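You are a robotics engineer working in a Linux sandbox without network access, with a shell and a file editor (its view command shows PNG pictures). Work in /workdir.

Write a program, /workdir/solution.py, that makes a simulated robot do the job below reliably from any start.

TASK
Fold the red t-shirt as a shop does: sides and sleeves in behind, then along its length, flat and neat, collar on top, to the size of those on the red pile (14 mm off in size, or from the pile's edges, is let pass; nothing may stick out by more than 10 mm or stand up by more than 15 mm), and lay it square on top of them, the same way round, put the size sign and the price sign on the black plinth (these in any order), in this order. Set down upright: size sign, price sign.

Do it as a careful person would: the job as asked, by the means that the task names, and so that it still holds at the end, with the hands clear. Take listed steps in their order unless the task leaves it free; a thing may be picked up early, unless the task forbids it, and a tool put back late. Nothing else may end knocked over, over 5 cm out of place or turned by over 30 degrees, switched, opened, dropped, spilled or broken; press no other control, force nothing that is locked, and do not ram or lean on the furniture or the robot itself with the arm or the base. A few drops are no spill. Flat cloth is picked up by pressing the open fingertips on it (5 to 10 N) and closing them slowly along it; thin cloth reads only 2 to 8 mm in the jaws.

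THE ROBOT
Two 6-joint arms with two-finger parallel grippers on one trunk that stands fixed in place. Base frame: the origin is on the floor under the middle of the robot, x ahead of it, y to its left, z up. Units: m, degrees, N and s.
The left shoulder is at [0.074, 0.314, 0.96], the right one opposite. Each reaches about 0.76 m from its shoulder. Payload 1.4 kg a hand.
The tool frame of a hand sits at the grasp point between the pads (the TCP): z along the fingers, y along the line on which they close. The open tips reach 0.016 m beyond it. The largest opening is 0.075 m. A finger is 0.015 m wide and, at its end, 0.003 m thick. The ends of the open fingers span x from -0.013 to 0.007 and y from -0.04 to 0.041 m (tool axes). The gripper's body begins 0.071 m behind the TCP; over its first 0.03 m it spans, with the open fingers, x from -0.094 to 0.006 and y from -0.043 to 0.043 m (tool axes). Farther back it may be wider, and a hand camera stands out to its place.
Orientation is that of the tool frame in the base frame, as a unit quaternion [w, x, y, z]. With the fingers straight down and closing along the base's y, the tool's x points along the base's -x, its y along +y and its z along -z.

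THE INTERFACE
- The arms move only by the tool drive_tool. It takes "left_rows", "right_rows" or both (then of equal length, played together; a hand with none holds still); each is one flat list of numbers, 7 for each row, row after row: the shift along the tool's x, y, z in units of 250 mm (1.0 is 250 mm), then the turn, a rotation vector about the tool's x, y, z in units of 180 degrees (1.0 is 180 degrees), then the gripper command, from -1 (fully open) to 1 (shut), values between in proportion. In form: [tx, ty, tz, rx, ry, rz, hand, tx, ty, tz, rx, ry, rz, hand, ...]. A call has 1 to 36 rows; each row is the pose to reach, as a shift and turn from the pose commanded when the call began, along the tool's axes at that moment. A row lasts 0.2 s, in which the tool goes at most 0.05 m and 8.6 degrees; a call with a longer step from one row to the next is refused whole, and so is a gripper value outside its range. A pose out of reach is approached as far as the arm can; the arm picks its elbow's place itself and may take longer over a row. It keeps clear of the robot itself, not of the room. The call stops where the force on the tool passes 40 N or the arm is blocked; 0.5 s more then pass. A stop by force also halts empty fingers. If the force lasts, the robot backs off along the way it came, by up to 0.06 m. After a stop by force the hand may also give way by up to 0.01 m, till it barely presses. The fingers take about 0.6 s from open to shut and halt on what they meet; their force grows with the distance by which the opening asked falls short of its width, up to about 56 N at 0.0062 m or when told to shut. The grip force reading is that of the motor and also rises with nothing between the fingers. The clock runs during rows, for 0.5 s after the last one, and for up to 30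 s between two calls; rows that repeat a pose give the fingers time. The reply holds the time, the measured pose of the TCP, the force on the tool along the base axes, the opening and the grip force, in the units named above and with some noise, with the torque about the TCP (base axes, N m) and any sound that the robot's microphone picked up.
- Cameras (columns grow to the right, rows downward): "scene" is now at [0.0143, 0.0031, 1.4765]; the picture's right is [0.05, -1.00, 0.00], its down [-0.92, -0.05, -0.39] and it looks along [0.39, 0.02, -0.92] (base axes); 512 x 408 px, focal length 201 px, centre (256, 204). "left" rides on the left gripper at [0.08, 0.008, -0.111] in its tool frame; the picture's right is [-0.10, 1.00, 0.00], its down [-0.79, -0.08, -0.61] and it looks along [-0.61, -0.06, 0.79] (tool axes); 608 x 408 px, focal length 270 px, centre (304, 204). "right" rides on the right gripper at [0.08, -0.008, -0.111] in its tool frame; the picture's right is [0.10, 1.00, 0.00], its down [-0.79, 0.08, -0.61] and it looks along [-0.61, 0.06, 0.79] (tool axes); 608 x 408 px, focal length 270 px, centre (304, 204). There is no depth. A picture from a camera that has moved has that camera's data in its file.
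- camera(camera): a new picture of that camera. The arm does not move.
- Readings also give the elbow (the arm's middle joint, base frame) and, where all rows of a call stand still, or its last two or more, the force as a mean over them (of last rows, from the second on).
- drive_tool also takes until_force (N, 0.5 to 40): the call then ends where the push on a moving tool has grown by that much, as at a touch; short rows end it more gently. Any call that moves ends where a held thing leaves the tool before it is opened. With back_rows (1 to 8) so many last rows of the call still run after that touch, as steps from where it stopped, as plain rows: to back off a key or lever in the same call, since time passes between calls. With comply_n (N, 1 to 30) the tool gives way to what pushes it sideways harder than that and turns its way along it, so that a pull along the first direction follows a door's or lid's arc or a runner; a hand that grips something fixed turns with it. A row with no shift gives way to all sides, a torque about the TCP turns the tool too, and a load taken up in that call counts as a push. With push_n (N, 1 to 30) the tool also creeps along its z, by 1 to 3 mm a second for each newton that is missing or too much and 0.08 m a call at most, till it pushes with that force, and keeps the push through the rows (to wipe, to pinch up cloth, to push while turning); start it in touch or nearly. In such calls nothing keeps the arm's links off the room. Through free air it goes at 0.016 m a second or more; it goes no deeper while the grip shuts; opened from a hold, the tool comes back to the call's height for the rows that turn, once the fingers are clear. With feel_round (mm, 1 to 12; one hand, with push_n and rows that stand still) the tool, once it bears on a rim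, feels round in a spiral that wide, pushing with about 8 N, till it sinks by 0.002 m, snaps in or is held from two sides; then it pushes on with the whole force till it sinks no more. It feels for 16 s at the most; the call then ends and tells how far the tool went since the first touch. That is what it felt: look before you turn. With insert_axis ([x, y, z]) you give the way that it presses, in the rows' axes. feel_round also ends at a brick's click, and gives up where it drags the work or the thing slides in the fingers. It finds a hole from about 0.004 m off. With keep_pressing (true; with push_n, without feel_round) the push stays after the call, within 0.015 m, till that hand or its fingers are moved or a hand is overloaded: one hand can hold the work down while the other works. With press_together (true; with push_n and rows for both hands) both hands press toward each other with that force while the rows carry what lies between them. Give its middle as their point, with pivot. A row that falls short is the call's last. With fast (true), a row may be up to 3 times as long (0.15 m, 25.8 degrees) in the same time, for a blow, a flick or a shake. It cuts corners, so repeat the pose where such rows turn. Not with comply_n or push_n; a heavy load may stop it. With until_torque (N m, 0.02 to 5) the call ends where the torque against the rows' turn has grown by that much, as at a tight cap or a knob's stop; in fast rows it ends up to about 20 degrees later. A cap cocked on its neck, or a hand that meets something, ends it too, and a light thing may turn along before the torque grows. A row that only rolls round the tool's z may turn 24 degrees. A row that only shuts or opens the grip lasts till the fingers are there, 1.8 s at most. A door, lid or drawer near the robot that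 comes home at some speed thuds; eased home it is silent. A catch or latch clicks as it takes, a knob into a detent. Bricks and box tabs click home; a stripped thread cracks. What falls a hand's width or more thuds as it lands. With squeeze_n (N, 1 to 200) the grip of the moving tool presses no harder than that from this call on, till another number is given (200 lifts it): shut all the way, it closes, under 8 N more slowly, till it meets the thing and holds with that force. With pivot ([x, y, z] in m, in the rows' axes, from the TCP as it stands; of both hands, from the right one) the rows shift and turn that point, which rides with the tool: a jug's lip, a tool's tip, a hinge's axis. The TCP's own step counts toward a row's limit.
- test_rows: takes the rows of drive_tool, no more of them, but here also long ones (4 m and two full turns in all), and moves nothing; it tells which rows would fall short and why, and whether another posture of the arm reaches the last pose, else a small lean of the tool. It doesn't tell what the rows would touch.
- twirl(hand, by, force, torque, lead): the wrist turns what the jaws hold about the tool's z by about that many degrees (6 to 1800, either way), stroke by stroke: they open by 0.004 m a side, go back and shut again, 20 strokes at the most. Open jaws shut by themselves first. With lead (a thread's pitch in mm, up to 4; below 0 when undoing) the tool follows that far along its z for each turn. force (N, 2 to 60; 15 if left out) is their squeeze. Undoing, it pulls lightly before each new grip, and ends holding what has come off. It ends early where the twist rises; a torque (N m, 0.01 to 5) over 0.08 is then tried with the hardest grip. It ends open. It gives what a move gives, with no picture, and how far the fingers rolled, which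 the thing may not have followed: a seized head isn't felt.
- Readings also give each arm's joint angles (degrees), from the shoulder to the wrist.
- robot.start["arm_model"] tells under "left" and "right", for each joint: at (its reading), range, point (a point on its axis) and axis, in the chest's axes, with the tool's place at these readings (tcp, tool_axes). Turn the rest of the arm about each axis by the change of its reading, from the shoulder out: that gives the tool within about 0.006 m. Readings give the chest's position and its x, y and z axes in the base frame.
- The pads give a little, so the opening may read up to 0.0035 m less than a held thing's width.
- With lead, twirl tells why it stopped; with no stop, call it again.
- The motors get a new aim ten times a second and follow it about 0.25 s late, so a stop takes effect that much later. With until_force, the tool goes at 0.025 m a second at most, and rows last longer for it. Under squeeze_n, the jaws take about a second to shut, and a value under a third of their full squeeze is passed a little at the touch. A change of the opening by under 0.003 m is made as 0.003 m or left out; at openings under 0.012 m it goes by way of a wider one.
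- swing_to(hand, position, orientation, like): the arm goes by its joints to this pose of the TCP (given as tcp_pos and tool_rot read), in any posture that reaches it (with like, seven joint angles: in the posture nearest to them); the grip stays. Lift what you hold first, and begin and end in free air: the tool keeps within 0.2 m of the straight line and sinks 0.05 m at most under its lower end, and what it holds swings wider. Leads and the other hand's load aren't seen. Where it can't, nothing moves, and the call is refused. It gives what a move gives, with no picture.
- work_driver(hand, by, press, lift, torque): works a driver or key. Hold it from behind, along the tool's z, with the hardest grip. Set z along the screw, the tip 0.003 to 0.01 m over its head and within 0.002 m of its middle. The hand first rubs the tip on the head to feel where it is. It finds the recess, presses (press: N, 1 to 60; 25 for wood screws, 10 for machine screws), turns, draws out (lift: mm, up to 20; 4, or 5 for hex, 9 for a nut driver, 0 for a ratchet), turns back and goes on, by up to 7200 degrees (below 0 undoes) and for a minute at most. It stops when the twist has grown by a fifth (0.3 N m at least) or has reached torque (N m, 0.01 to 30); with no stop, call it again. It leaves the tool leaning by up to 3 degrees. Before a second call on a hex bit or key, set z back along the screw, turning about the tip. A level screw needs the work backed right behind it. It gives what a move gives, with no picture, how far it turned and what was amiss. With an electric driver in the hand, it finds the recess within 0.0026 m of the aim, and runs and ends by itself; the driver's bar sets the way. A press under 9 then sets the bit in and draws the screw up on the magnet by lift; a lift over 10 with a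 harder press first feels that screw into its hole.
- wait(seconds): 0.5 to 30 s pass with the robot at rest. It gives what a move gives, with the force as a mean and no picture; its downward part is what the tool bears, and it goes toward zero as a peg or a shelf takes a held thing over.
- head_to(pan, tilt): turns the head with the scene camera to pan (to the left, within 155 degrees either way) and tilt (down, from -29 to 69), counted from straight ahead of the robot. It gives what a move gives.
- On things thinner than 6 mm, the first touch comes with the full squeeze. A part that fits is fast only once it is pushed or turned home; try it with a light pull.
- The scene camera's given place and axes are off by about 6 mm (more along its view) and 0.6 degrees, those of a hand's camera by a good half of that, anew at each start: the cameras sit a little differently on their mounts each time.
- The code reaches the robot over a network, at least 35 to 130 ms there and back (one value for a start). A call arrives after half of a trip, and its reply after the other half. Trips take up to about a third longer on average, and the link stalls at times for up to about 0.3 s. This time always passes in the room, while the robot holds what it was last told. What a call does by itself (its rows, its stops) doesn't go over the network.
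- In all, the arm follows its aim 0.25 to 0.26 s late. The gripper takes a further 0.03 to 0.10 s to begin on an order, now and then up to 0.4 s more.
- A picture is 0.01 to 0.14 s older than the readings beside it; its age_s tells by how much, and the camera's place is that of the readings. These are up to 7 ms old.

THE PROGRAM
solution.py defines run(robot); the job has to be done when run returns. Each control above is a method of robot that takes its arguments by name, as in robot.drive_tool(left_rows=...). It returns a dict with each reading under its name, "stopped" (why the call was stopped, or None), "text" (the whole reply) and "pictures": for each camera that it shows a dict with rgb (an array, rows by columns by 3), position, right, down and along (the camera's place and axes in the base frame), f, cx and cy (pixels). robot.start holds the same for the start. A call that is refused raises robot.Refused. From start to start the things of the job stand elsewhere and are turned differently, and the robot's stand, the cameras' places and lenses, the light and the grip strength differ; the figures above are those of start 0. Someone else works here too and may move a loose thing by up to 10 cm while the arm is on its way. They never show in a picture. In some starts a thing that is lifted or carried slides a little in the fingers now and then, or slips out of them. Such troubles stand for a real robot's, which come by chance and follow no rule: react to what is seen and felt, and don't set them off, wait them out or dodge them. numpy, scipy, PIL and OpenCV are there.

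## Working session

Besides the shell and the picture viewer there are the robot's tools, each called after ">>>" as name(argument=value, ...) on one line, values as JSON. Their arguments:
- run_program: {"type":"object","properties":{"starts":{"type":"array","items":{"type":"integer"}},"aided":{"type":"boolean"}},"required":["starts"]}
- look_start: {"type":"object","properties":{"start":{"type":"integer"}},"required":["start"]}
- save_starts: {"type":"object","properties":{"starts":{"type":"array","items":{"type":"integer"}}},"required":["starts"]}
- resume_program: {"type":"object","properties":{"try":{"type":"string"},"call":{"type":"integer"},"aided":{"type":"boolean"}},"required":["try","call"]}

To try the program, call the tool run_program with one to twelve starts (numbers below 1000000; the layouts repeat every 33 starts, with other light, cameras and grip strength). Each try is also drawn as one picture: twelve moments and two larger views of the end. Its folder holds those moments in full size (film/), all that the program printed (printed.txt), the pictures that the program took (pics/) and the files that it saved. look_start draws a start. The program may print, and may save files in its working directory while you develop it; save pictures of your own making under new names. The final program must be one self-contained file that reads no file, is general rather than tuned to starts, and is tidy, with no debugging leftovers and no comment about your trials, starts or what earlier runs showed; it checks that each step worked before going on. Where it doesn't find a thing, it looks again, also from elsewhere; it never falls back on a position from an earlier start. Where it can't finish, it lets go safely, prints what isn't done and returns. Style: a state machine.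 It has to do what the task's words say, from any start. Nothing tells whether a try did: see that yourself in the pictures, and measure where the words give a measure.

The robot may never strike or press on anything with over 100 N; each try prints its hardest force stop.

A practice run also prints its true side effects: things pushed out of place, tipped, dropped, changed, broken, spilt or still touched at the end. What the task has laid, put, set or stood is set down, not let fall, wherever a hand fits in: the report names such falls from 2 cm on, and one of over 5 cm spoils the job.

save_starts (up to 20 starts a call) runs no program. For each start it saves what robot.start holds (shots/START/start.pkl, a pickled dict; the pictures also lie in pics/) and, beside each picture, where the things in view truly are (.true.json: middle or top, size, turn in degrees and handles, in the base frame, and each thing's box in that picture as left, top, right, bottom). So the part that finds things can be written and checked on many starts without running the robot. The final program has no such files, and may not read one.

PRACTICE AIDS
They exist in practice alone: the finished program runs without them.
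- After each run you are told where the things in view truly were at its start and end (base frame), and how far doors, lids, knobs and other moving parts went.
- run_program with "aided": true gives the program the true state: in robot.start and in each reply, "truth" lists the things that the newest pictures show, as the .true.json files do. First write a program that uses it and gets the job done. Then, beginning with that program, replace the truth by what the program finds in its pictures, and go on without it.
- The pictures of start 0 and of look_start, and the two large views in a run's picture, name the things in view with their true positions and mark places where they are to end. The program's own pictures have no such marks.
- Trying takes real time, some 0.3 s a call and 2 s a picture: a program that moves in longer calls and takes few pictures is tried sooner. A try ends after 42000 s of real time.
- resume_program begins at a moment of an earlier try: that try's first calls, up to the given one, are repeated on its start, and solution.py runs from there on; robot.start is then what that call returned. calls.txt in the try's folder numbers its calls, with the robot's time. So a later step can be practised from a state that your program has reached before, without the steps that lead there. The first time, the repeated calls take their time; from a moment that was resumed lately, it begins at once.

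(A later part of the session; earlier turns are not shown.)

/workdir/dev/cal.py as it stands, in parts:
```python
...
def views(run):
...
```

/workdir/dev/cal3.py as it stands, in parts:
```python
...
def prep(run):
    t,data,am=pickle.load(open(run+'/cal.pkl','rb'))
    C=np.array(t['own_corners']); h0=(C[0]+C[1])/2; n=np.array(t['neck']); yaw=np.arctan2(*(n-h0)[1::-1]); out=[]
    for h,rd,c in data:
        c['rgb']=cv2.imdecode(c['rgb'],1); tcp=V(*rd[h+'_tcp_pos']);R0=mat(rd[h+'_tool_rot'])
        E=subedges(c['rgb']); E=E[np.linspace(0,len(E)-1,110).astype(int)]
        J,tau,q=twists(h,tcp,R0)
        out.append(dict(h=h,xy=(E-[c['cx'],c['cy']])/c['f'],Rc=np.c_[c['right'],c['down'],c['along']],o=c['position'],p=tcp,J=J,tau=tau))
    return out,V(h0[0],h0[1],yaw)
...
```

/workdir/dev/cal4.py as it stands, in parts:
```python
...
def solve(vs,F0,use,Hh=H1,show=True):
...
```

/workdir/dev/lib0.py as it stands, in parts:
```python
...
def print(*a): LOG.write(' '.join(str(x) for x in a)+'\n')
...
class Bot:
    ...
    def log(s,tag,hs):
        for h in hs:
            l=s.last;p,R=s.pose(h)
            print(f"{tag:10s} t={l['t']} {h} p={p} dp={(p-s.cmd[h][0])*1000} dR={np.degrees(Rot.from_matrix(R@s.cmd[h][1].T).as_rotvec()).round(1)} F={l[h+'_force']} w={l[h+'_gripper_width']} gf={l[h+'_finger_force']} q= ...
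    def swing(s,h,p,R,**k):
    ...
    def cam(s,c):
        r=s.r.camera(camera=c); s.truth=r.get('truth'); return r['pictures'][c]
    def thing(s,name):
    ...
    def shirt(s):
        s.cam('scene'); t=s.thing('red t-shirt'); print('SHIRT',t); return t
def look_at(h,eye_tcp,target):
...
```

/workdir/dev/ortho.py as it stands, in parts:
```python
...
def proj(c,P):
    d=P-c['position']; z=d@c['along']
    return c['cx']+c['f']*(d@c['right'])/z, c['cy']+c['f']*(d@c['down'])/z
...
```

View /workdir/dev/m.png

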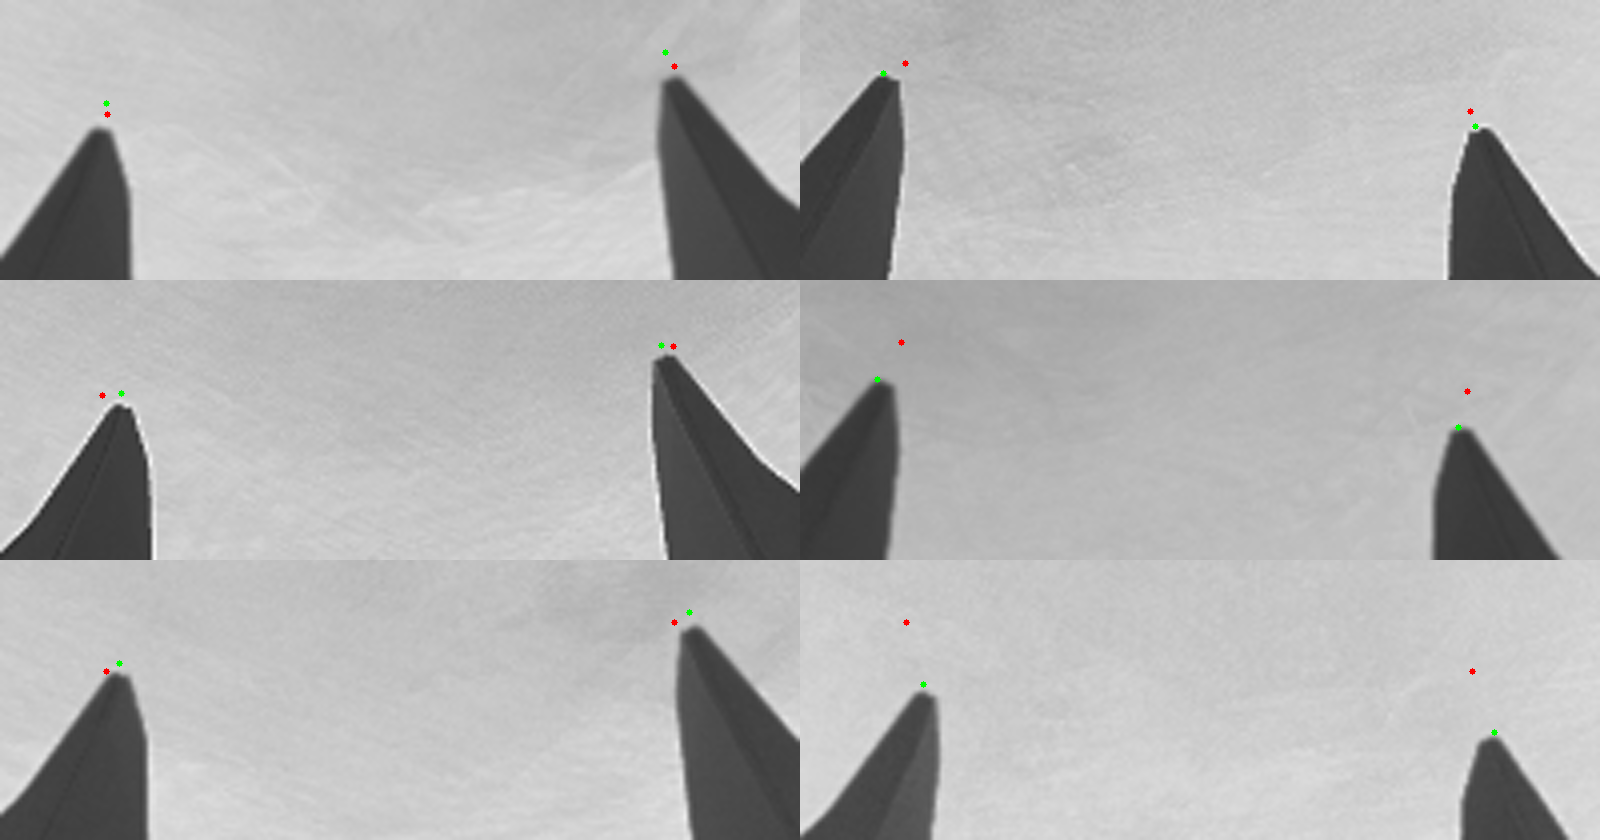

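```bash
cd /workdir; mkdir -p src; cat > src/a_geom.py <<'E'
import cv2
import numpy as np
from scipy import ndimage
from scipy.spatial.transform import Rotation

# ---------------------------------------------------------------- geometry

HANDS = ("left", "right")
SIGN = {"left": 1, "right": -1}
UP = np.array([0.0, 0.0, 1.0])
TABLE = 0.74  # height of the table top in the calibrated frame
TIP = np.array([0.003, 0.0, 0.016])  # middle of the fingertips, tool frame
FULL_OPEN = 0.075
UPPER_ARM, FOREARM, WRIST, HAND, FINGER_OFFSET = 0.264, 0.2522, 0.074, 0.1663, 0.044
ELBOW_OFFSET = 13.76


class Failed(Exception):
    """A step did not work."""


def vec(*values):
    return np.array(values, float)


def unit(v):
    return v / np.linalg.norm(v)


def wrap(angle, period=360):
    return (angle + period / 2) % period - period / 2


def bearing(v):
    return np.degrees(np.arctan2(v[1], v[0]))


def turn(axis, degrees):
    return Rotation.from_euler(axis, degrees, degrees=True).as_matrix()


def exp_turn(rotvec):
    return Rotation.from_rotvec(rotvec).as_matrix()


def log_turn(matrix):
    return Rotation.from_matrix(matrix).as_rotvec()


def attitude(yaw, tilt=0.0, side=0.0):
    """Fingers down and closing across the heading `yaw`, leaning ahead by `tilt` and to the left by `side`."""
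    return turn("z", yaw) @ turn("y", -tilt) @ turn("x", side) @ np.diag([-1.0, 1.0, -1.0])


class Frame:
    """A place and a heading on the table: u runs along the heading, v to its left."""

    def __init__(self, origin, yaw):
        self.origin = vec(origin[0], origin[1], TABLE)
        self.yaw = yaw
        self.axes = turn("z", yaw)

    def at(self, u, v, z=0.0):
        return self.origin + self.axes @ vec(u, v, z)

    def local(self, points):
        return (np.asarray(points)[..., :2] - self.origin[:2]) @ self.axes[:2, :2]

    def world(self, points):
        return np.asarray(points) @ self.axes[:2, :2].T + self.origin[:2]

    def moved(self, u, v, yaw=0.0):
        return Frame(self.at(u, v), self.yaw + yaw)


def arm_base(hand):
    return vec(0.06, 0.3 * SIGN[hand], 0.9602)


class Posture:
    """The arm's elbow-up posture for a pose of the TCP."""

    def __init__(self, hand, pos, rot):
        self.pos, self.rot, self.base = pos, rot, arm_base(hand)
        fingers = rot[:, 2]
        self.cuff = pos - HAND * fingers - FINGER_OFFSET * rot[:, 0]
        swing = bearing(self.cuff - self.base)
        out, self.across, _ = turn("z", swing).T
        pitch = np.arctan2(fingers[2], fingers @ out)
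        link = out * np.cos(pitch) + UP * np.sin(pitch)
        self.wrist = self.cuff - WRIST * link
        self.shoulder = self.base + 0.02 * out
        ahead, above = (self.wrist - self.shoulder) @ out, self.wrist[2] - self.shoulder[2]
        span = np.hypot(ahead, above)
        bend = np.arccos(np.clip((span**2 - UPPER_ARM**2 - FOREARM**2) / (2 * UPPER_ARM * FOREARM), -1, 1))
        rise = np.arctan2(above, ahead) + np.arctan2(FOREARM * np.sin(bend), UPPER_ARM + FOREARM * np.cos(bend))
        self.elbow = self.shoulder + UPPER_ARM * (out * np.cos(rise) + UP * np.sin(rise))
        self.pivot = np.cross(self.across, link)
        roll = np.arctan2(rot[:, 0] @ np.cross(fingers, self.pivot), rot[:, 0] @ self.pivot)
        sway = np.arcsin(np.clip(fingers @ self.across, -1, 1))
        lean, fold = 90 - np.degrees(rise), np.degrees(bend) + ELBOW_OFFSET
        self.joints = vec(swing, lean, fold, 90 - lean - fold - np.degrees(pitch), np.degrees(sway), np.degrees(roll))
        self.slack = UPPER_ARM + FOREARM - span

    def reachable(self, slack=0.012):
        return self.slack >= slack and bool(np.all(np.abs(self.joints) <= (140, 112, 168, 84, 75, 113)))

    def error_model(self):
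        """How the true pose (shift, turn) follows from joint offsets, sag under gravity and a shift of the base."""
        axes = np.array([UP, self.across, self.across, self.across, -self.pivot, self.rot[:, 2]])
        points = np.array([self.base, self.shoulder, self.elbow, self.wrist, self.cuff, self.cuff])
        jacobian = np.vstack([np.cross(axes, self.pos - points).T, axes.T])
        centres = [(self.shoulder + self.elbow) / 2, (self.elbow + self.wrist) / 2, (self.wrist + self.cuff) / 2,
                   self.cuff + 0.06 * self.rot[:, 2]]
        masses = (1.3, 1.0, 0.45, 1.1)
        load = [sum(m * axes[j] @ np.cross(c - points[j], -9.8 * UP) for c, m in zip(centres[j - 1:], masses[j - 1:]))
                for j in range(1, 5)]
        return np.hstack([jacobian, jacobian[:, 1:5] * load / (10, 5, 1, 0.3), np.eye(6)[:, :3]])


def forward(hand, joints):
    """The pose of the TCP for the joint angles of a Posture."""
    swing, lean, fold, pitch, sway, roll = joints
    rot = turn("z", swing)
    pos = arm_base(hand) + 0.02 * rot[:, 0]
    for angle, length in ((lean, UPPER_ARM), (fold - ELBOW_OFFSET, FOREARM), (pitch + ELBOW_OFFSET, WRIST)):
        rot = rot @ turn("y", angle)
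        pos = pos + length * rot[:, 2]
    rot = rot @ turn("x", -sway) @ turn("z", roll)
    return pos + rot @ vec(FINGER_OFFSET, 0, HAND), rot


def reachable(hand, tip, rot, slack=0.012):
    return Posture(hand, tip - rot @ TIP, rot).reachable(slack)


def lean_to_reach(hand, tip, rot, axis=None, most=50, slack=0.014):
    """`rot` leaned as little as needed to reach `tip`: about `axis`, or else straight away from the shoulder."""
    away = np.cross(unit((tip - arm_base(hand)) * (1, 1, 0)), UP)
    axis = away if axis is None else axis * np.sign(axis @ away)
    for angle in np.radians(np.arange(0, most + 0.1, 0.5)):
        leaned = exp_turn(axis * angle) @ rot
        if reachable(hand, tip, leaned, slack):
            return leaned
    raise Failed(f"the {hand} hand can't reach {np.round(tip, 2)}")


def polygon_offsets(points, polygon):
    """Each point's signed offset from the nearest side of a polygon, that side's normal, and the distance."""
    sides = np.roll(polygon, -1, 0) - polygon
    rel = points[:, None] - polygon
    rel = rel - np.clip((rel * sides).sum(-1) / (sides**2).sum(-1), 0, 1)[..., None] * sides
    nearest = np.linalg.norm(rel, axis=-1).argmin(1)
    rel = rel[np.arange(len(points)), nearest]
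    normals = (sides[:, ::-1] * (-1, 1) / np.linalg.norm(sides, axis=1, keepdims=True))[nearest]
    return (rel * normals).sum(1), normals, np.linalg.norm(rel, axis=1)

E
cat > src/b_view.py <<'E'

# ---------------------------------------------------------------- pictures

class View:
    """A picture and the pose of its camera."""

    def __init__(self, picture):
        self.rgb = np.ascontiguousarray(picture["rgb"])
        self.origin = np.array(picture["position"], float)
        axes = np.column_stack([picture["right"], picture["down"], picture["along"]])
        self.axes = Rotation.from_matrix(axes).as_matrix()
        self.focal = picture["f"]
        self.centre = vec(picture["cx"], picture["cy"]) - 0.5

    def corrected(self, mount, error=np.zeros(6), about=np.zeros(3)):
        """The view with its carrier moved by `error` about a point, and the camera moved by `mount` on it."""
        view = object.__new__(View)
        view.__dict__.update(self.__dict__)
        twist = exp_turn(error[3:])
        axes = twist @ self.axes
        view.origin = about + error[:3] + twist @ (self.origin - about) + axes @ mount[:3]
        view.axes = axes @ exp_turn(mount[3:])
        return view

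    def project(self, points):
        local = (points - self.origin) @ self.axes
        return self.centre + self.focal * local[..., :2] / np.maximum(local[..., 2:], 1e-6)

    def rays(self, pixels):
        plane = (np.asarray(pixels, float) - self.centre) / self.focal
        return np.concatenate([plane, np.ones_like(plane[..., :1])], -1) @ self.axes.T

    def lift(self, pixels, height):
        """The points at `height` over the table that the pixels show."""
        rays = self.rays(pixels)
        return self.origin + rays * (TABLE + height - self.origin[2]) / np.minimum(rays[..., 2:], -1e-3)

    def sample(self, image, points):
        pixels = self.project(points).astype(np.float32)
        return cv2.remap(image, pixels[..., 0], pixels[..., 1], cv2.INTER_LINEAR)

    def redness(self):
        rgb = self.rgb.astype(np.float32)
        return (rgb[..., 0] - rgb[..., 1]) / (rgb[..., 0] + rgb[..., 1] + 10)

    def red_mask(self):
        """Red cloth; the yellow sign is told from it by its lack of blue."""
        rgb = cv2.GaussianBlur(self.rgb, (0, 0), 0.7).astype(np.float32)
        red, green, blue = np.moveaxis(rgb, -1, 0)
        return ((red - green) / (red + green + 10) > 0.25) & (green - blue < red - green)

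    def cloth_edges(self):
        """The border between red cloth and the bare table, to a fraction of a pixel."""
        redness, mask = self.redness(), self.red_mask()
        contours = cv2.findContours(mask.astype(np.uint8), cv2.RETR_EXTERNAL, cv2.CHAIN_APPROX_NONE)[0]
        pixels = np.vstack([np.zeros((0, 2), int)] + [c[:, 0] for c in contours if len(c) > 60])
        smooth = cv2.GaussianBlur(redness, (0, 0), 1.2)
        inward = np.column_stack([cv2.Sobel(smooth, cv2.CV_32F, *d)[pixels[:, 1], pixels[:, 0]]
                                  for d in ((1, 0), (0, 1))])
        inward /= np.linalg.norm(inward, axis=1, keepdims=True) + 1e-9
        line = (pixels[:, None] + np.arange(-5, 5.1, 0.25)[:, None] * inward[:, None]).T[::-1]
        profile = ndimage.map_coordinates(redness, line, order=1, cval=np.nan)
        bright = ndimage.map_coordinates(self.rgb[..., 0].astype(np.float32), line, order=1)
        low, high = profile[:6].mean(0), profile[-6:].mean(0)
        shift = 5.125 - 0.25 * np.clip((profile - low) / (high - low + 1e-6), 0, 1).sum(0)
        good = (high - low > 0.2) & (np.abs(shift) < 2.5) & (bright[:6].mean(0) > 0.8 * bright[-6:].mean(0))
        return (pixels + shift[:, None] * inward)[good]


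def table_grid(step, height, xs=(0.1, 0.9), ys=(-0.8, 0.8)):
    x, y = np.meshgrid(np.arange(*xs, step), np.arange(*ys, step), indexing="ij")
    return np.stack([x, y, np.full_like(x, TABLE + height)], -1)


# Half the outline of the open t-shirt, from the middle of the hem to the middle of the collar.
HALF_SHIRT = np.array([(0, 134.6), (205.6, 133.8), (191, 170), (265, 214), (275, 200), (296.3, 162), (318.3, 114.5),
                       (344.4, 54.5), (354.5, 45.7), (345.8, 29.5), (342, 16)]) / 1000
SHIRT = np.vstack([HALF_SHIRT, [(0.341, 0)], HALF_SHIRT[::-1] * (1, -1)])
CLOTH = 0.002  # height of the flat shirt's edge


def off_cuffs(local):
    return (np.abs(local[:, 1]) < 0.165) | (local[:, 0] > 0.264)


def fit_outline(points, frame, polygon, keep=None, scales=(0.01, 0.005, 0.002, 0.002)):
    """Moves `frame` till its polygon lies on the points; also gives how many of them lie on it."""
    for scale in np.repeat(scales, 3):
        local = frame.local(points)
        offset, normal, distance = polygon_offsets(local, polygon)
        weight = (distance < 5 * scale) / (1 + (offset / scale) ** 2) * (keep(local) if keep else 1)
        rows = np.column_stack([normal, normal[:, 1] * local[:, 0] - normal[:, 0] * local[:, 1]])
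        step = np.linalg.solve(rows.T @ (rows * weight[:, None]) + np.diag([0.1, 0.1, 0.001]),
                               rows.T @ (weight * offset))
        frame = frame.moved(step[0], step[1], np.degrees(step[2]))
    return frame, int((distance < 0.004).sum())


def find_open_shirt(view):
    """The frame of the open shirt: origin in the middle of the hem, heading to the collar."""
    step, half, middle = 0.005, 55, vec(0.18, 0)
    grid = table_grid(step, CLOTH, xs=(0.0, 1.0))
    red = view.sample(view.red_mask().astype(np.float32), grid)
    best = (0.0, None)
    for yaw in range(-45, 46, 3):
        inside = np.zeros((2 * half + 1,) * 2, np.uint8)
        corners = Frame((0, 0), yaw).world(SHIRT - middle) / step + half
        cv2.fillPoly(inside, [np.round(corners[:, ::-1]).astype(np.int32)], 1)
        kernel = 2.0 * inside - cv2.dilate(inside, np.ones((7, 7)))
        score = cv2.filter2D(red, -1, kernel.astype(np.float32) / inside.sum(), borderType=cv2.BORDER_CONSTANT)
        if score.max() > best[0]:
            best = (score.max(), Frame(grid[np.unravel_index(score.argmax(), score.shape)], yaw).moved(*-middle))
    if best[0] < 0.75:
        raise Failed("no open red t-shirt in view")
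    return fit_outline(view.lift(view.cloth_edges(), CLOTH), best[1], SHIRT, off_cuffs)[0]

E
cat > src/c_cal.py <<'E'

# ---------------------------------------------------------------- calibration

ARM_MEAN = np.r_[0, -0.02, 0.005, 0, 0, 0, 0.014, 0.004, 0.008, 0.003, 0, 0, 0]
ARM_SPREAD = np.r_[0.012, 0.012, 0.012, 0.04, 0.04, 0.06, 0.006, 0.005, 0.005, 0.003, 0.003, 0.003, 0.006]
MOUNT_SPREAD = np.r_[0.004, 0.004, 0.006, 0.006, 0.006, 0.006]
HAND_CAMERA = vec(0.08, 0, -0.111)
FINGER_ENDS = np.array([(0.006, -0.039, 0.0155), (0.006, 0.039, 0.0155)])


def mount_model(view, about):
    """How a camera's shift and turn on its mount move the view, as a shift of `about` and a turn."""
    return np.block([[view.axes, np.cross(view.axes.T, about - view.origin).T], [np.zeros((3, 3)), view.axes]])


def survey_poses(hand, shirt, count):
    """Poses from which the hand's camera sees the shirt, chosen to show the arm's errors best."""
    rng = np.random.default_rng(0)
    candidates = []
    for _ in range(1500):
        rot = attitude(rng.uniform(-130, 130), rng.uniform(-15, 45), rng.uniform(-30, 30))
        aim = shirt.at(rng.uniform(0.08, 0.22), rng.uniform(-0.06, 0.06))
        pos = aim - rot @ (vec(-0.35, 0, 0.94) * rng.uniform(0.2, 0.34) + HAND_CAMERA)
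        posture = Posture(hand, pos, rot)
        if posture.reachable(0.02) and pos[2] > TABLE + 0.12 and min(pos[0], posture.cuff[0]) > 0.24:
            candidates.append((posture, posture.error_model() / vec(2, 2, 2, 8, 8, 8)[:, None] * 1000))
    if len(candidates) < count:
        raise Failed(f"the {hand} hand can't get a view of the t-shirt")
    known, chosen = np.diag(ARM_SPREAD**-2), []
    for _ in range(count):
        gains = [np.linalg.slogdet(known + model.T @ model)[1] for _, model in candidates]
        posture, model = candidates.pop(int(np.argmax(gains)))
        known += model.T @ model
        chosen.append(posture)
    return sorted(chosen, key=lambda posture: posture.joints[5] * -SIGN[hand])


def find_finger_ends(views, expected):
    """The pixels of the open fingers' ends: the top of what stays dark in all the views."""
    still = np.percentile([view.rgb.max(-1) for view in views], 85, axis=0)
    found = []
    for column, row in np.round(expected).astype(int):
        patch = still[row - 30:row + 40, column - 25:column + 26]
        labels, _ = ndimage.label(patch < (patch.min() + np.median(patch[:10])) / 2)
        rows, columns = np.nonzero(labels == np.bincount(labels[labels > 0]).argmax())
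        found.append((column - 25 + columns[rows <= rows.min() + 1].mean(), row - 30 + rows.min() - 0.5))
    return np.array(found)


class Calibration:
    """Where hands and cameras truly are, given the readings."""

    def __init__(self):
        self.arm = {hand: ARM_MEAN.copy() for hand in HANDS}
        self.mount = {camera: np.zeros(6) for camera in HANDS + ("scene",)}

    def error(self, hand, pos, rot):
        return Posture(hand, pos, rot).error_model() @ self.arm[hand]

    def to_true(self, hand, pos, rot):
        error = self.error(hand, pos, rot)
        return pos + error[:3], exp_turn(error[3:]) @ rot

    def to_read(self, hand, pos, rot):
        read = pos, rot
        for _ in range(3):
            error = self.error(hand, *read)
            read = pos - error[:3], exp_turn(-error[3:]) @ rot
        return read

    def view(self, camera, view, pose):
        if camera == "scene":
            return view.corrected(self.mount[camera])
        return view.corrected(self.mount[camera], self.error(camera, *pose), pose[0])

    def fit(self, shots, shirt):
        """Adjusts all errors till every shot (camera, view, pose) shows the open shirt in one place.

        Gives the shirt's frame and the share of each shot's edge points that fit.
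        """
        blocks = [self.arm["left"], self.mount["left"], self.arm["right"], self.mount["right"], self.mount["scene"]]
        columns = {"left": np.arange(19), "right": np.arange(19, 38), "scene": np.arange(38, 44)}
        mean = np.r_[ARM_MEAN, np.zeros(6), ARM_MEAN, np.zeros(12)]
        spread = np.r_[ARM_SPREAD, MOUNT_SPREAD, ARM_SPREAD, MOUNT_SPREAD, 0.015, 0.015, 0.02, 0.012, 0.012, 0.012]
        edges = [view.cloth_edges() for _, view, _ in shots]
        edges = [e[::len(e) // 250 + 1] for e in edges]
        fingers = {}
        for hand in HANDS:
            own = [shot for shot in shots if shot[0] == hand]
            _, view, (pos, rot) = own[0]
            ends = pos + FINGER_ENDS @ rot.T
            fingers[hand] = view, ends, find_finger_ends([shot[1] for shot in own], view.project(ends))

        for scale in (20, 15, 10, 6, 4, 2, 1.5, 1, 0.7, 0.7, 0.7, 0.7):
            normal = np.diag(np.r_[spread**-2, 1, 1, 1])
            pull = np.r_[(mean - np.concatenate(blocks)) / spread**2, 0, 0, 0]
            shares = []
            for (camera, raw, pose), pixels in zip(shots, edges):
                view = self.view(camera, raw, pose)
                points = view.lift(pixels, CLOTH)
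                local = shirt.local(points)
                offset, outward, distance = polygon_offsets(local, SHIRT)
                rays = points - view.origin
                slope = outward @ shirt.axes[:, :2].T
                slope[:, 2] = -(slope * rays).sum(1) / rays[:, 2]
                about = view.origin if pose is None else pose[0]
                model = mount_model(view, about)
                if pose is not None:
                    model = np.hstack([Posture(camera, *pose).error_model(), model])
                rows = np.zeros((len(points), 47))
                rows[:, columns[camera]] = np.hstack([slope, np.cross(points - about, slope)]) @ model
                rows[:, 44:] = np.column_stack([-outward, outward[:, 0] * local[:, 1] - outward[:, 1] * local[:, 0]])
                per_metre = view.focal / (rays @ view.axes[:, 2]) / np.linalg.norm(slope, axis=1)
                near = (distance < 0.04) & off_cuffs(local)
                weight = 0.1 * near * per_metre**2 / (1 + (offset * per_metre / scale) ** 2)
                normal += rows.T @ (rows * weight[:, None])
                pull -= rows.T @ (weight * offset)
                shares.append((distance < 0.004).sum() / max(near.sum(), 30))
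            for hand, (raw, ends, pixels) in fingers.items():
                miss = (raw.corrected(self.mount[hand]).project(ends) - pixels).ravel()
                rows = np.zeros((4, 47))
                for k, nudge in enumerate(np.eye(6) * 1e-4):
                    nudged = (raw.corrected(self.mount[hand] + nudge).project(ends) - pixels).ravel()
                    rows[:, columns[hand][13 + k]] = (nudged - miss) / 1e-4
                weight = 1 / (1 + (np.abs(miss).max() / (3 * scale + 3)) ** 2)
                normal += weight * rows.T @ rows
                pull -= weight * rows.T @ miss
            step = np.linalg.solve(normal, pull)
            for block, change in zip(blocks, np.split(step, (13, 19, 32, 38, 44))):
                block += change
            shirt = shirt.moved(step[44], step[45], np.degrees(step[46]))
        return shirt, np.array(shares)

E
cat > src/d_arms.py <<'E'

# ---------------------------------------------------------------- arms

ROW_SECONDS, ROW_SHIFT, ROW_TURN, MAX_ROWS = 0.2, 0.045, 7.5, 36
PARK = vec(65, 15, 85, 78, 0, 0)


class Arms:
    """Moves the fingertips in the calibrated frame."""

    def __init__(self, robot):
        self.robot = robot
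        self.calibration = Calibration()
        self.reading = robot.wait(seconds=0.5)
        self.aim = {hand: self.read_pose(hand) for hand in HANDS}
        self.opening = {hand: self.width(hand) for hand in HANDS}

    def read_pose(self, hand):
        w, x, y, z = self.reading[hand + "_tool_rot"]
        return np.array(self.reading[hand + "_tcp_pos"], float), Rotation.from_quat([x, y, z, w]).as_matrix()

    def width(self, hand):
        return self.reading[hand + "_gripper_width"]

    def tip(self, hand, pose=None):
        """Where the fingertips are, and the tool's attitude."""
        pos, rot = self.calibration.to_true(hand, *(pose or self.read_pose(hand)))
        return pos + rot @ TIP, rot

    def target(self, hand):
        """Where the fingertips were last sent."""
        return self.tip(hand, self.aim[hand])

    def shot(self, camera):
        view = View(self.robot.camera(camera=camera)["pictures"][camera])
        return camera, view, None if camera == "scene" else self.read_pose(camera)

    def look(self, camera):
        return self.calibration.view(*self.shot(camera))

    def play(self, hand, rows, **options):
        """Plays rows of (position, attitude, opening), given as the readings count them."""
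        while rows:
            part, rows = rows[:MAX_ROWS], rows[MAX_ROWS:]
            start, axes = self.aim[hand]
            numbers = [np.r_[(pos - start) @ axes / 0.25, log_turn(axes.T @ rot) / np.pi,
                             np.clip(1 - 2 * opening / FULL_OPEN, -1, 1)] for pos, rot, opening in part]
            self.reading = self.robot.drive_tool(**{hand + "_rows": np.concatenate(numbers).tolist()}, **options)
            self.aim[hand], self.opening[hand] = part[-1][:2], part[-1][2]
            pos, rot = self.read_pose(hand)
            miss = pos - self.aim[hand][0]
            if "push_n" in options:
                fingers = self.aim[hand][1][:, 2]
                self.aim[hand] = self.aim[hand][0] + fingers * (miss @ fingers), self.aim[hand][1]
            elif (self.reading["stopped"] or np.linalg.norm(miss) > 0.016
                  or np.linalg.norm(log_turn(rot.T @ self.aim[hand][1])) > 0.1):
                self.aim[hand] = pos, rot
                return False
        return True

    def settle(self, hand):
        """In free air the arm is where it was sent: takes that as the new aim."""
        self.aim[hand] = self.read_pose(hand)

    def follow(self, hand, poses, opening=None, speed=0.15, **options):
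        """Takes the fingertips straight through poses of (tip, attitude); the opening changes on the way."""
        pos, rot = self.aim[hand]
        path = []
        for tip, next_rot in poses:
            next_pos, next_rot = self.calibration.to_read(hand, tip - next_rot @ TIP, next_rot)
            twist = log_turn(rot.T @ next_rot)
            count = int(np.ceil(max(np.linalg.norm(next_pos - pos) / min(speed * ROW_SECONDS, ROW_SHIFT),
                                    np.degrees(np.linalg.norm(twist)) / ROW_TURN, 1)))
            path += [(pos + (next_pos - pos) * f, rot @ exp_turn(twist * f)) for f in np.arange(1, count + 1) / count]
            pos, rot = next_pos, next_rot
        first = self.opening[hand]
        openings = np.linspace(first, first if opening is None else opening, len(path) + 1)[1:]
        return self.play(hand, [(*pose, width) for pose, width in zip(path, openings)], **options)

    def move(self, hand, tip, rot=None, **options):
        return self.follow(hand, [(tip, self.target(hand)[1] if rot is None else rot)], **options)

    def hold_still(self, hand, rows, opening=None, **options):
        opening = self.opening[hand] if opening is None else opening
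        return self.play(hand, [(*self.aim[hand], opening)] * rows, **options)

    def rise(self, hand, height, **options):
        """Lifts the fingertips to `height` over the table, leaning the hand where the arm is too short."""
        tip, rot = self.target(hand)
        steps = np.linspace(tip[2], max(tip[2], TABLE + height), 5)[1:]
        tips = [vec(tip[0], tip[1], z) for z in steps]
        self.follow(hand, [(t, lean_to_reach(hand, t, rot, slack=0.006)) for t in tips], **options)
        self.settle(hand)

    def swing(self, hand, joints, opening=None):
        """Goes to a posture by the joints, keeping above the things on the table."""
        self.settle(hand)
        start = Posture(hand, *self.aim[hand]).joints
        ends = [self.aim[hand][0][2], forward(hand, joints)[0][2]]
        for count in range(2, 200):
            fractions = np.linspace(0, 1, count)
            poses = []
            for f in (fractions + 0.5 - 0.5 * np.cos(np.pi * fractions)) / 2:
                posture = start + (joints - start) * f
                while forward(hand, posture)[0][2] < min(min(ends) + 0.1 * np.sin(np.pi * f), TABLE + 0.16) - 0.002:
                    posture[1] -= 0.25
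                poses.append(forward(hand, posture))
            if all(np.linalg.norm(a[0] - b[0]) < ROW_SHIFT and np.degrees(np.linalg.norm(log_turn(a[1].T @ b[1])))
                   < ROW_TURN for a, b in zip(poses, poses[1:])):
                break
        opening = self.opening[hand] if opening is None else opening
        if not self.play(hand, [(*pose, opening) for pose in poses[1:]]):
            raise Failed(f"the {hand} arm was stopped on its way")

    def travel(self, hand, tip, rot, opening=None):
        self.swing(hand, Posture(hand, *self.calibration.to_read(hand, tip - rot @ TIP, rot)).joints, opening)

    def park(self, hand):
        self.swing(hand, PARK * (SIGN[hand], 1, 1, 1, 1, 1))

E
cat > dev/dbg.py <<'E'

# ======== development aids
import time, pickle
np.set_printoptions(precision=4,suppress=True,linewidth=170)
T0=time.time()
LOG=open('log.txt','w',buffering=1)
def log(*a): LOG.write(' '.join(str(x) for x in a)+'\n')
_play=Arms.play
NC=[0]
def play(self,hand,rows,**o):
    want=rows[-1][0]
    ok=_play(self,hand,rows,**o); l=self.reading; tip,R=self.tip(hand)
    extra=[x[:170] for x in l['text'].split('\n') if not x.startswith(('left_','right_','chest','head','t:','left joints','right joints'))]
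    log(f"  t={l['t']} {hand[0]} n={len(rows)} tip={((tip-UP*TABLE)*1000).round(1)} d={((self.read_pose(hand)[0]-want)*1000).round(0)} z={R[:,2].round(2)} F={l[hand+'_force']} w={l[hand+'_gripper_width']*1000:.1f} gf={l[hand+'_finger_force']} wall={time.time()-T0:.0f}",o or '',extra or '','' if ok else 'NOTOK')
    return ok
Arms.play=play
_shot=Arms.shot
NS=[0]
def snap(arms,cam,name):
    r=arms.robot.camera(camera=cam); v=arms.calibration.view(cam,View(r['pictures'][cam]),None if cam=='scene' else arms.read_pose(cam))
    keep(v,cam,name); arms.truth={t['name']:t for t in r.get('truth') or []}
    if cam=='scene' and 'red t-shirt' in arms.truth:
        t=arms.truth['red t-shirt']; log('   truth',t['centre'],'top',t['top_z'],t['own_corners'],t['neck'])
    return v
def keep(v,cam,name):
    import json
    NS[0]+=1; f='v%02d_%s_%s'%(NS[0],name,cam[0]); cv2.imwrite(f+'.png',v.rgb[:,:,::-1])
    json.dump(dict(position=v.origin.tolist(),right=v.axes[:,0].tolist(),down=v.axes[:,1].tolist(),along=v.axes[:,2].tolist(),f=v.focal,cx=v.centre[0]+.5,cy=v.centre[1]+.5),open(f+'.json','w'))
    log('  pic',f)
def fr(F): return '(%.4f %.4f %.1f)'%(F.origin[0],F.origin[1],F.yaw)
def dump_cal(c): return repr({k:{h:[round(float(x),5) for x in v] for h,v in d.items()} for k,d in (('arm',c.arm),('mount',c.mount))})
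def load_cal(arms,d):
    arms.calibration.arm={h:np.array(v) for h,v in d['arm'].items()}; arms.calibration.mount={h:np.array(v) for h,v in d['mount'].items()}
def calibrate(robot,n=8):
    arms=Arms(robot)
    for h in HANDS: arms.park(h)
    arms.reading=robot.head_to(pan=-5,tilt=58)
    shots=[arms.shot('scene')]; shirt=find_open_shirt(shots[0][1]); log('shirt0',fr(shirt))
    for h in HANDS:
        for p in survey_poses(h,shirt,n):
            arms.swing(h,p.joints,FULL_OPEN); shots.append(arms.shot(h))
        arms.park(h)
    shirt,sh=arms.calibration.fit(shots,shirt); log('shirt',fr(shirt),sh.round(2)); log('CAL',dump_cal(arms.calibration))
    return arms,shirt
E
cat > dev/t1.py <<'E'
src=''.join(open(f'/workdir/src/{f}').read() for f in ('a_geom.py','b_view.py','c_cal.py','d_arms.py'))
exec(src)
import pickle,sys,time,json
sys.path.insert(0,'dev')
from ortho import load
np.set_printoptions(precision=4,suppress=True,linewidth=170)
R=attitude(40,20,-10);p=vec(0.4,0.1,0.8);P=Posture('left',p,R);print(forward('left',P.joints)[0],np.abs(forward('left',P.joints)[1]-R).max(),forward('right',PARK*(-1,1,1,1,1,1)))
for s in (2,10,29):
    t,data,am=pickle.load(open(f'runs/007_start{s}/cal.pkl','rb'))
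    sc=View(load(f'runs/007_start{s}/pics/004_scene.png')); t0=time.time(); F=find_open_shirt(sc); print(F.origin,F.yaw,time.time()-t0,'true',np.mean(t['own_corners'][:2],0))
    shots=[]
    for h,rd,c in data:
        c['rgb']=cv2.imdecode(c['rgb'],1); w,x,y,z=rd[h+'_tool_rot']
        shots.append((h,View(c),(np.array(rd[h+'_tcp_pos']),Rotation.from_quat([x,y,z,w]).as_matrix())))
    cs=[]
    for sub in (shots,shots[::4],shots[1::4],shots[2::4]):
        C=Calibration();t0=time.time();F2,sh=C.fit([('scene',sc,None)]+sub,F); cs.append((C,F2))
        out=[]
        for h in HANDS:
            for p,R in ((vec(0.52,0.15*SIGN[h],0.757),attitude(0,10)),(vec(0.3,0,0.757),attitude(80*SIGN[h],0))):
                a=C.to_true(h,p,R);b=cs[0][0].to_true(h,p,R); out.append(np.r_[(F2.local(a[0])-cs[0][1].local(b[0]))*1e3,(a[0][2]-b[0][2])*1e3,np.degrees(log_turn(a[1]@b[1].T))].round(1))
        q=F2.local(C.view('scene',sc,None).lift(vec(330,190),0.04))
        print(len(sub),F2.origin[:2],round(F2.yaw,2),'min share %.2f'%sh.min(),'%.1fs'%(time.time()-t0),*out,q*1e3)
    t0=time.time();ps=survey_poses('left',F,8);print(time.time()-t0)
print(np.array([p.joints for p in ps]).round())
E
python3 dev/t1.py
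```

```text
[0.4 0.1 0.8] 1.6653345369377348e-16 (array([ 0.1886, -0.5759,  0.9901]), array([[-0.4224,  0.9063,  0.0147],
       [ 0.9058,  0.4226, -0.0316],
       [-0.0349,  0.    , -0.9994]]))
[0.3008 0.0095 0.74  ] 5.4790335571405135 0.0871434211730957 true [0.291  0.01   0.7435]
60 [0.2925 0.0071] 5.2 min share 0.49 1.4s [0. 0. 0. 0. 0. 0.] [0. 0. 0. 0. 0. 0.] [0. 0. 0. 0. 0. 0.] [0. 0. 0. 0. 0. 0.] [ 206.3683 -364.8763]
15 [0.2941 0.0071] 5.27 min share 0.83 0.4s [-0.6  0.6 -0.1  0.   0.   0.3] [-0.2 -0.1  0.6  0.   0.   0.2] [-1.  -1.3 -0.4 -0.1 -0.1  0.1] [-1.1 -0.5 -0.9 -0.2  0.   0.1] [ 205.9549 -365.0486]
15 [0.2936 0.0075] 5.17 min share 0.99 0.4s [ 0.1  1.2  0.7  0.1 -0.  -0.3] [ 0.3 -0.4  1.  -0.  -0.1 -0.3] [ 0.2 -0.4 -0.1 -0.1 -0.1  0.3] [-0.1  0.7 -1.3 -0.1  0.   0.3] [ 206.4531 -364.8315]
15 [0.292  0.0064] 5.34 min share 0.99 0.3s [ 0.9 -0.2  1.4 -0.   0.3  0.3] [ 1.9 -0.9  0.8  0.1  0.2  0.3] [ 0.2  0.4  0.6 -0.1  0.2  0.3] [ 1.   1.7  0.3 -0.2  0.1  0.3] [ 205.6213 -365.2049]
0.21808910369873047
[0.2793 0.0319 0.74  ] 0.21836275411637088 0.08882617950439453 true [0.2775 0.0235 0.7435]
60 [0.2895 0.0253] 0.26 min share 0.67 1.4s [0. 0. 0. 0. 0. 0.] [0. 0. 0. 0. 0. 0.] [0. 0. 0. 0. 0. 0.] [0. 0. 0. 0. 0. 0.] [ 241.3391 -290.6233]
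15 [0.2898 0.026 ] 0.52 min share 0.94 0.3s [ 0.2 -0.7  0.1 -0.   0.1  0.4] [ 0.4  0.4  0.8 -0.  -0.1  0.4] [-0.4 -1.2 -0.2 -0.1 -0.1  0.5] [ 0.2  1.2 -0.2  0.1 -0.1  0.5] [ 240.441  -291.0709]
15 [0.291  0.0266] 0.51 min share 0.97 0.3s [-0.3 -0.2  0.1  0.   0.1  0.2] [-0.2 -0.2  0.4  0.   0.   0.2] [-0.8 -3.2 -0.8  0.  -0.1  0.1] [ 0.  -0.4 -0.6  0.1  0.   0.1] [ 240.4503 -291.0427]
15 [0.2898 0.0265] 0.16 min share 0.99 0.3s [-0.3  0.5  0.2  0.1 -0.  -0. ] [-0.1  0.3  0.1  0.1 -0.1 -0. ] [ 0.2  0.1 -0.2  0.1 -0.2 -0.1] [-0.6 -0.7 -0.   0.1 -0.1 -0.1] [ 241.6412 -290.4285]
0.21623468399047852
[0.2852 0.0124 0.74  ] 3.000834683714224 0.0872495174407959 true [0.2505 0.0125 0.7435]
60 [0.2388 0.0131] 2.62 min share 0.50 1.3s [0. 0. 0. 0. 0. 0.] [0. 0. 0. 0. 0. 0.] [0. 0. 0. 0. 0. 0.] [0. 0. 0. 0. 0. 0.] [ 231.7428 -269.7708]
15 [0.2374 0.0121] 2.69 min share 0.87 0.3s [ 0.6 -0.9 -0.2  0.   0.1 -0.1] [-0.2  0.5  0.6  0.1  0.1 -0.1] [0.1 0.2 0.8 0.1 0.1 0.1] [ 0.  -0.7  1.8  0.1  0.   0.1] [ 231.5879 -269.8985]
15 [0.2405 0.0124] 2.54 min share 0.99 0.3s [-1.   1.2 -1.   0.2  0.1  0.1] [-0.3 -0.  -0.   0.2  0.1  0.1] [-1.2  1.6 -1.3 -0.2  0.   0.1] [-0.6  2.4 -0.7 -0.1 -0.2  0.2] [ 231.9825 -269.6363]
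15 [0.2385 0.0127] 2.54 min share 0.98 0.3s [-0.2 -0.5  0.6  0.  -0.   0.1] [-0.4 -0.1 -0.4  0.2  0.1  0.1] [ 0.4  0.1 -0.9  0.   0.2 -0.1] [ 0.2 -0.7 -0.4 -0.1  0.2 -0.1] [ 231.9754 -269.6413]
0.20944452285766602
[[ -12.   50.   60.   74.  -40.  108.]
 [ -12.  -13.  148.   15.  -31.   77.]
 [  -5.   17.  116.   43.  -42.   75.]
 [ -39.   -4.  138.   11.    2.   10.]
 [ -38.   -3.  142.    4.    1.  -44.]
 [ -27.   57.   47.   76.   -2.  -70.]
 [ -52.   56.   51.   79.   37.  -85.]
 [ -58.   49.   59.   82.   33. -104.]]
```

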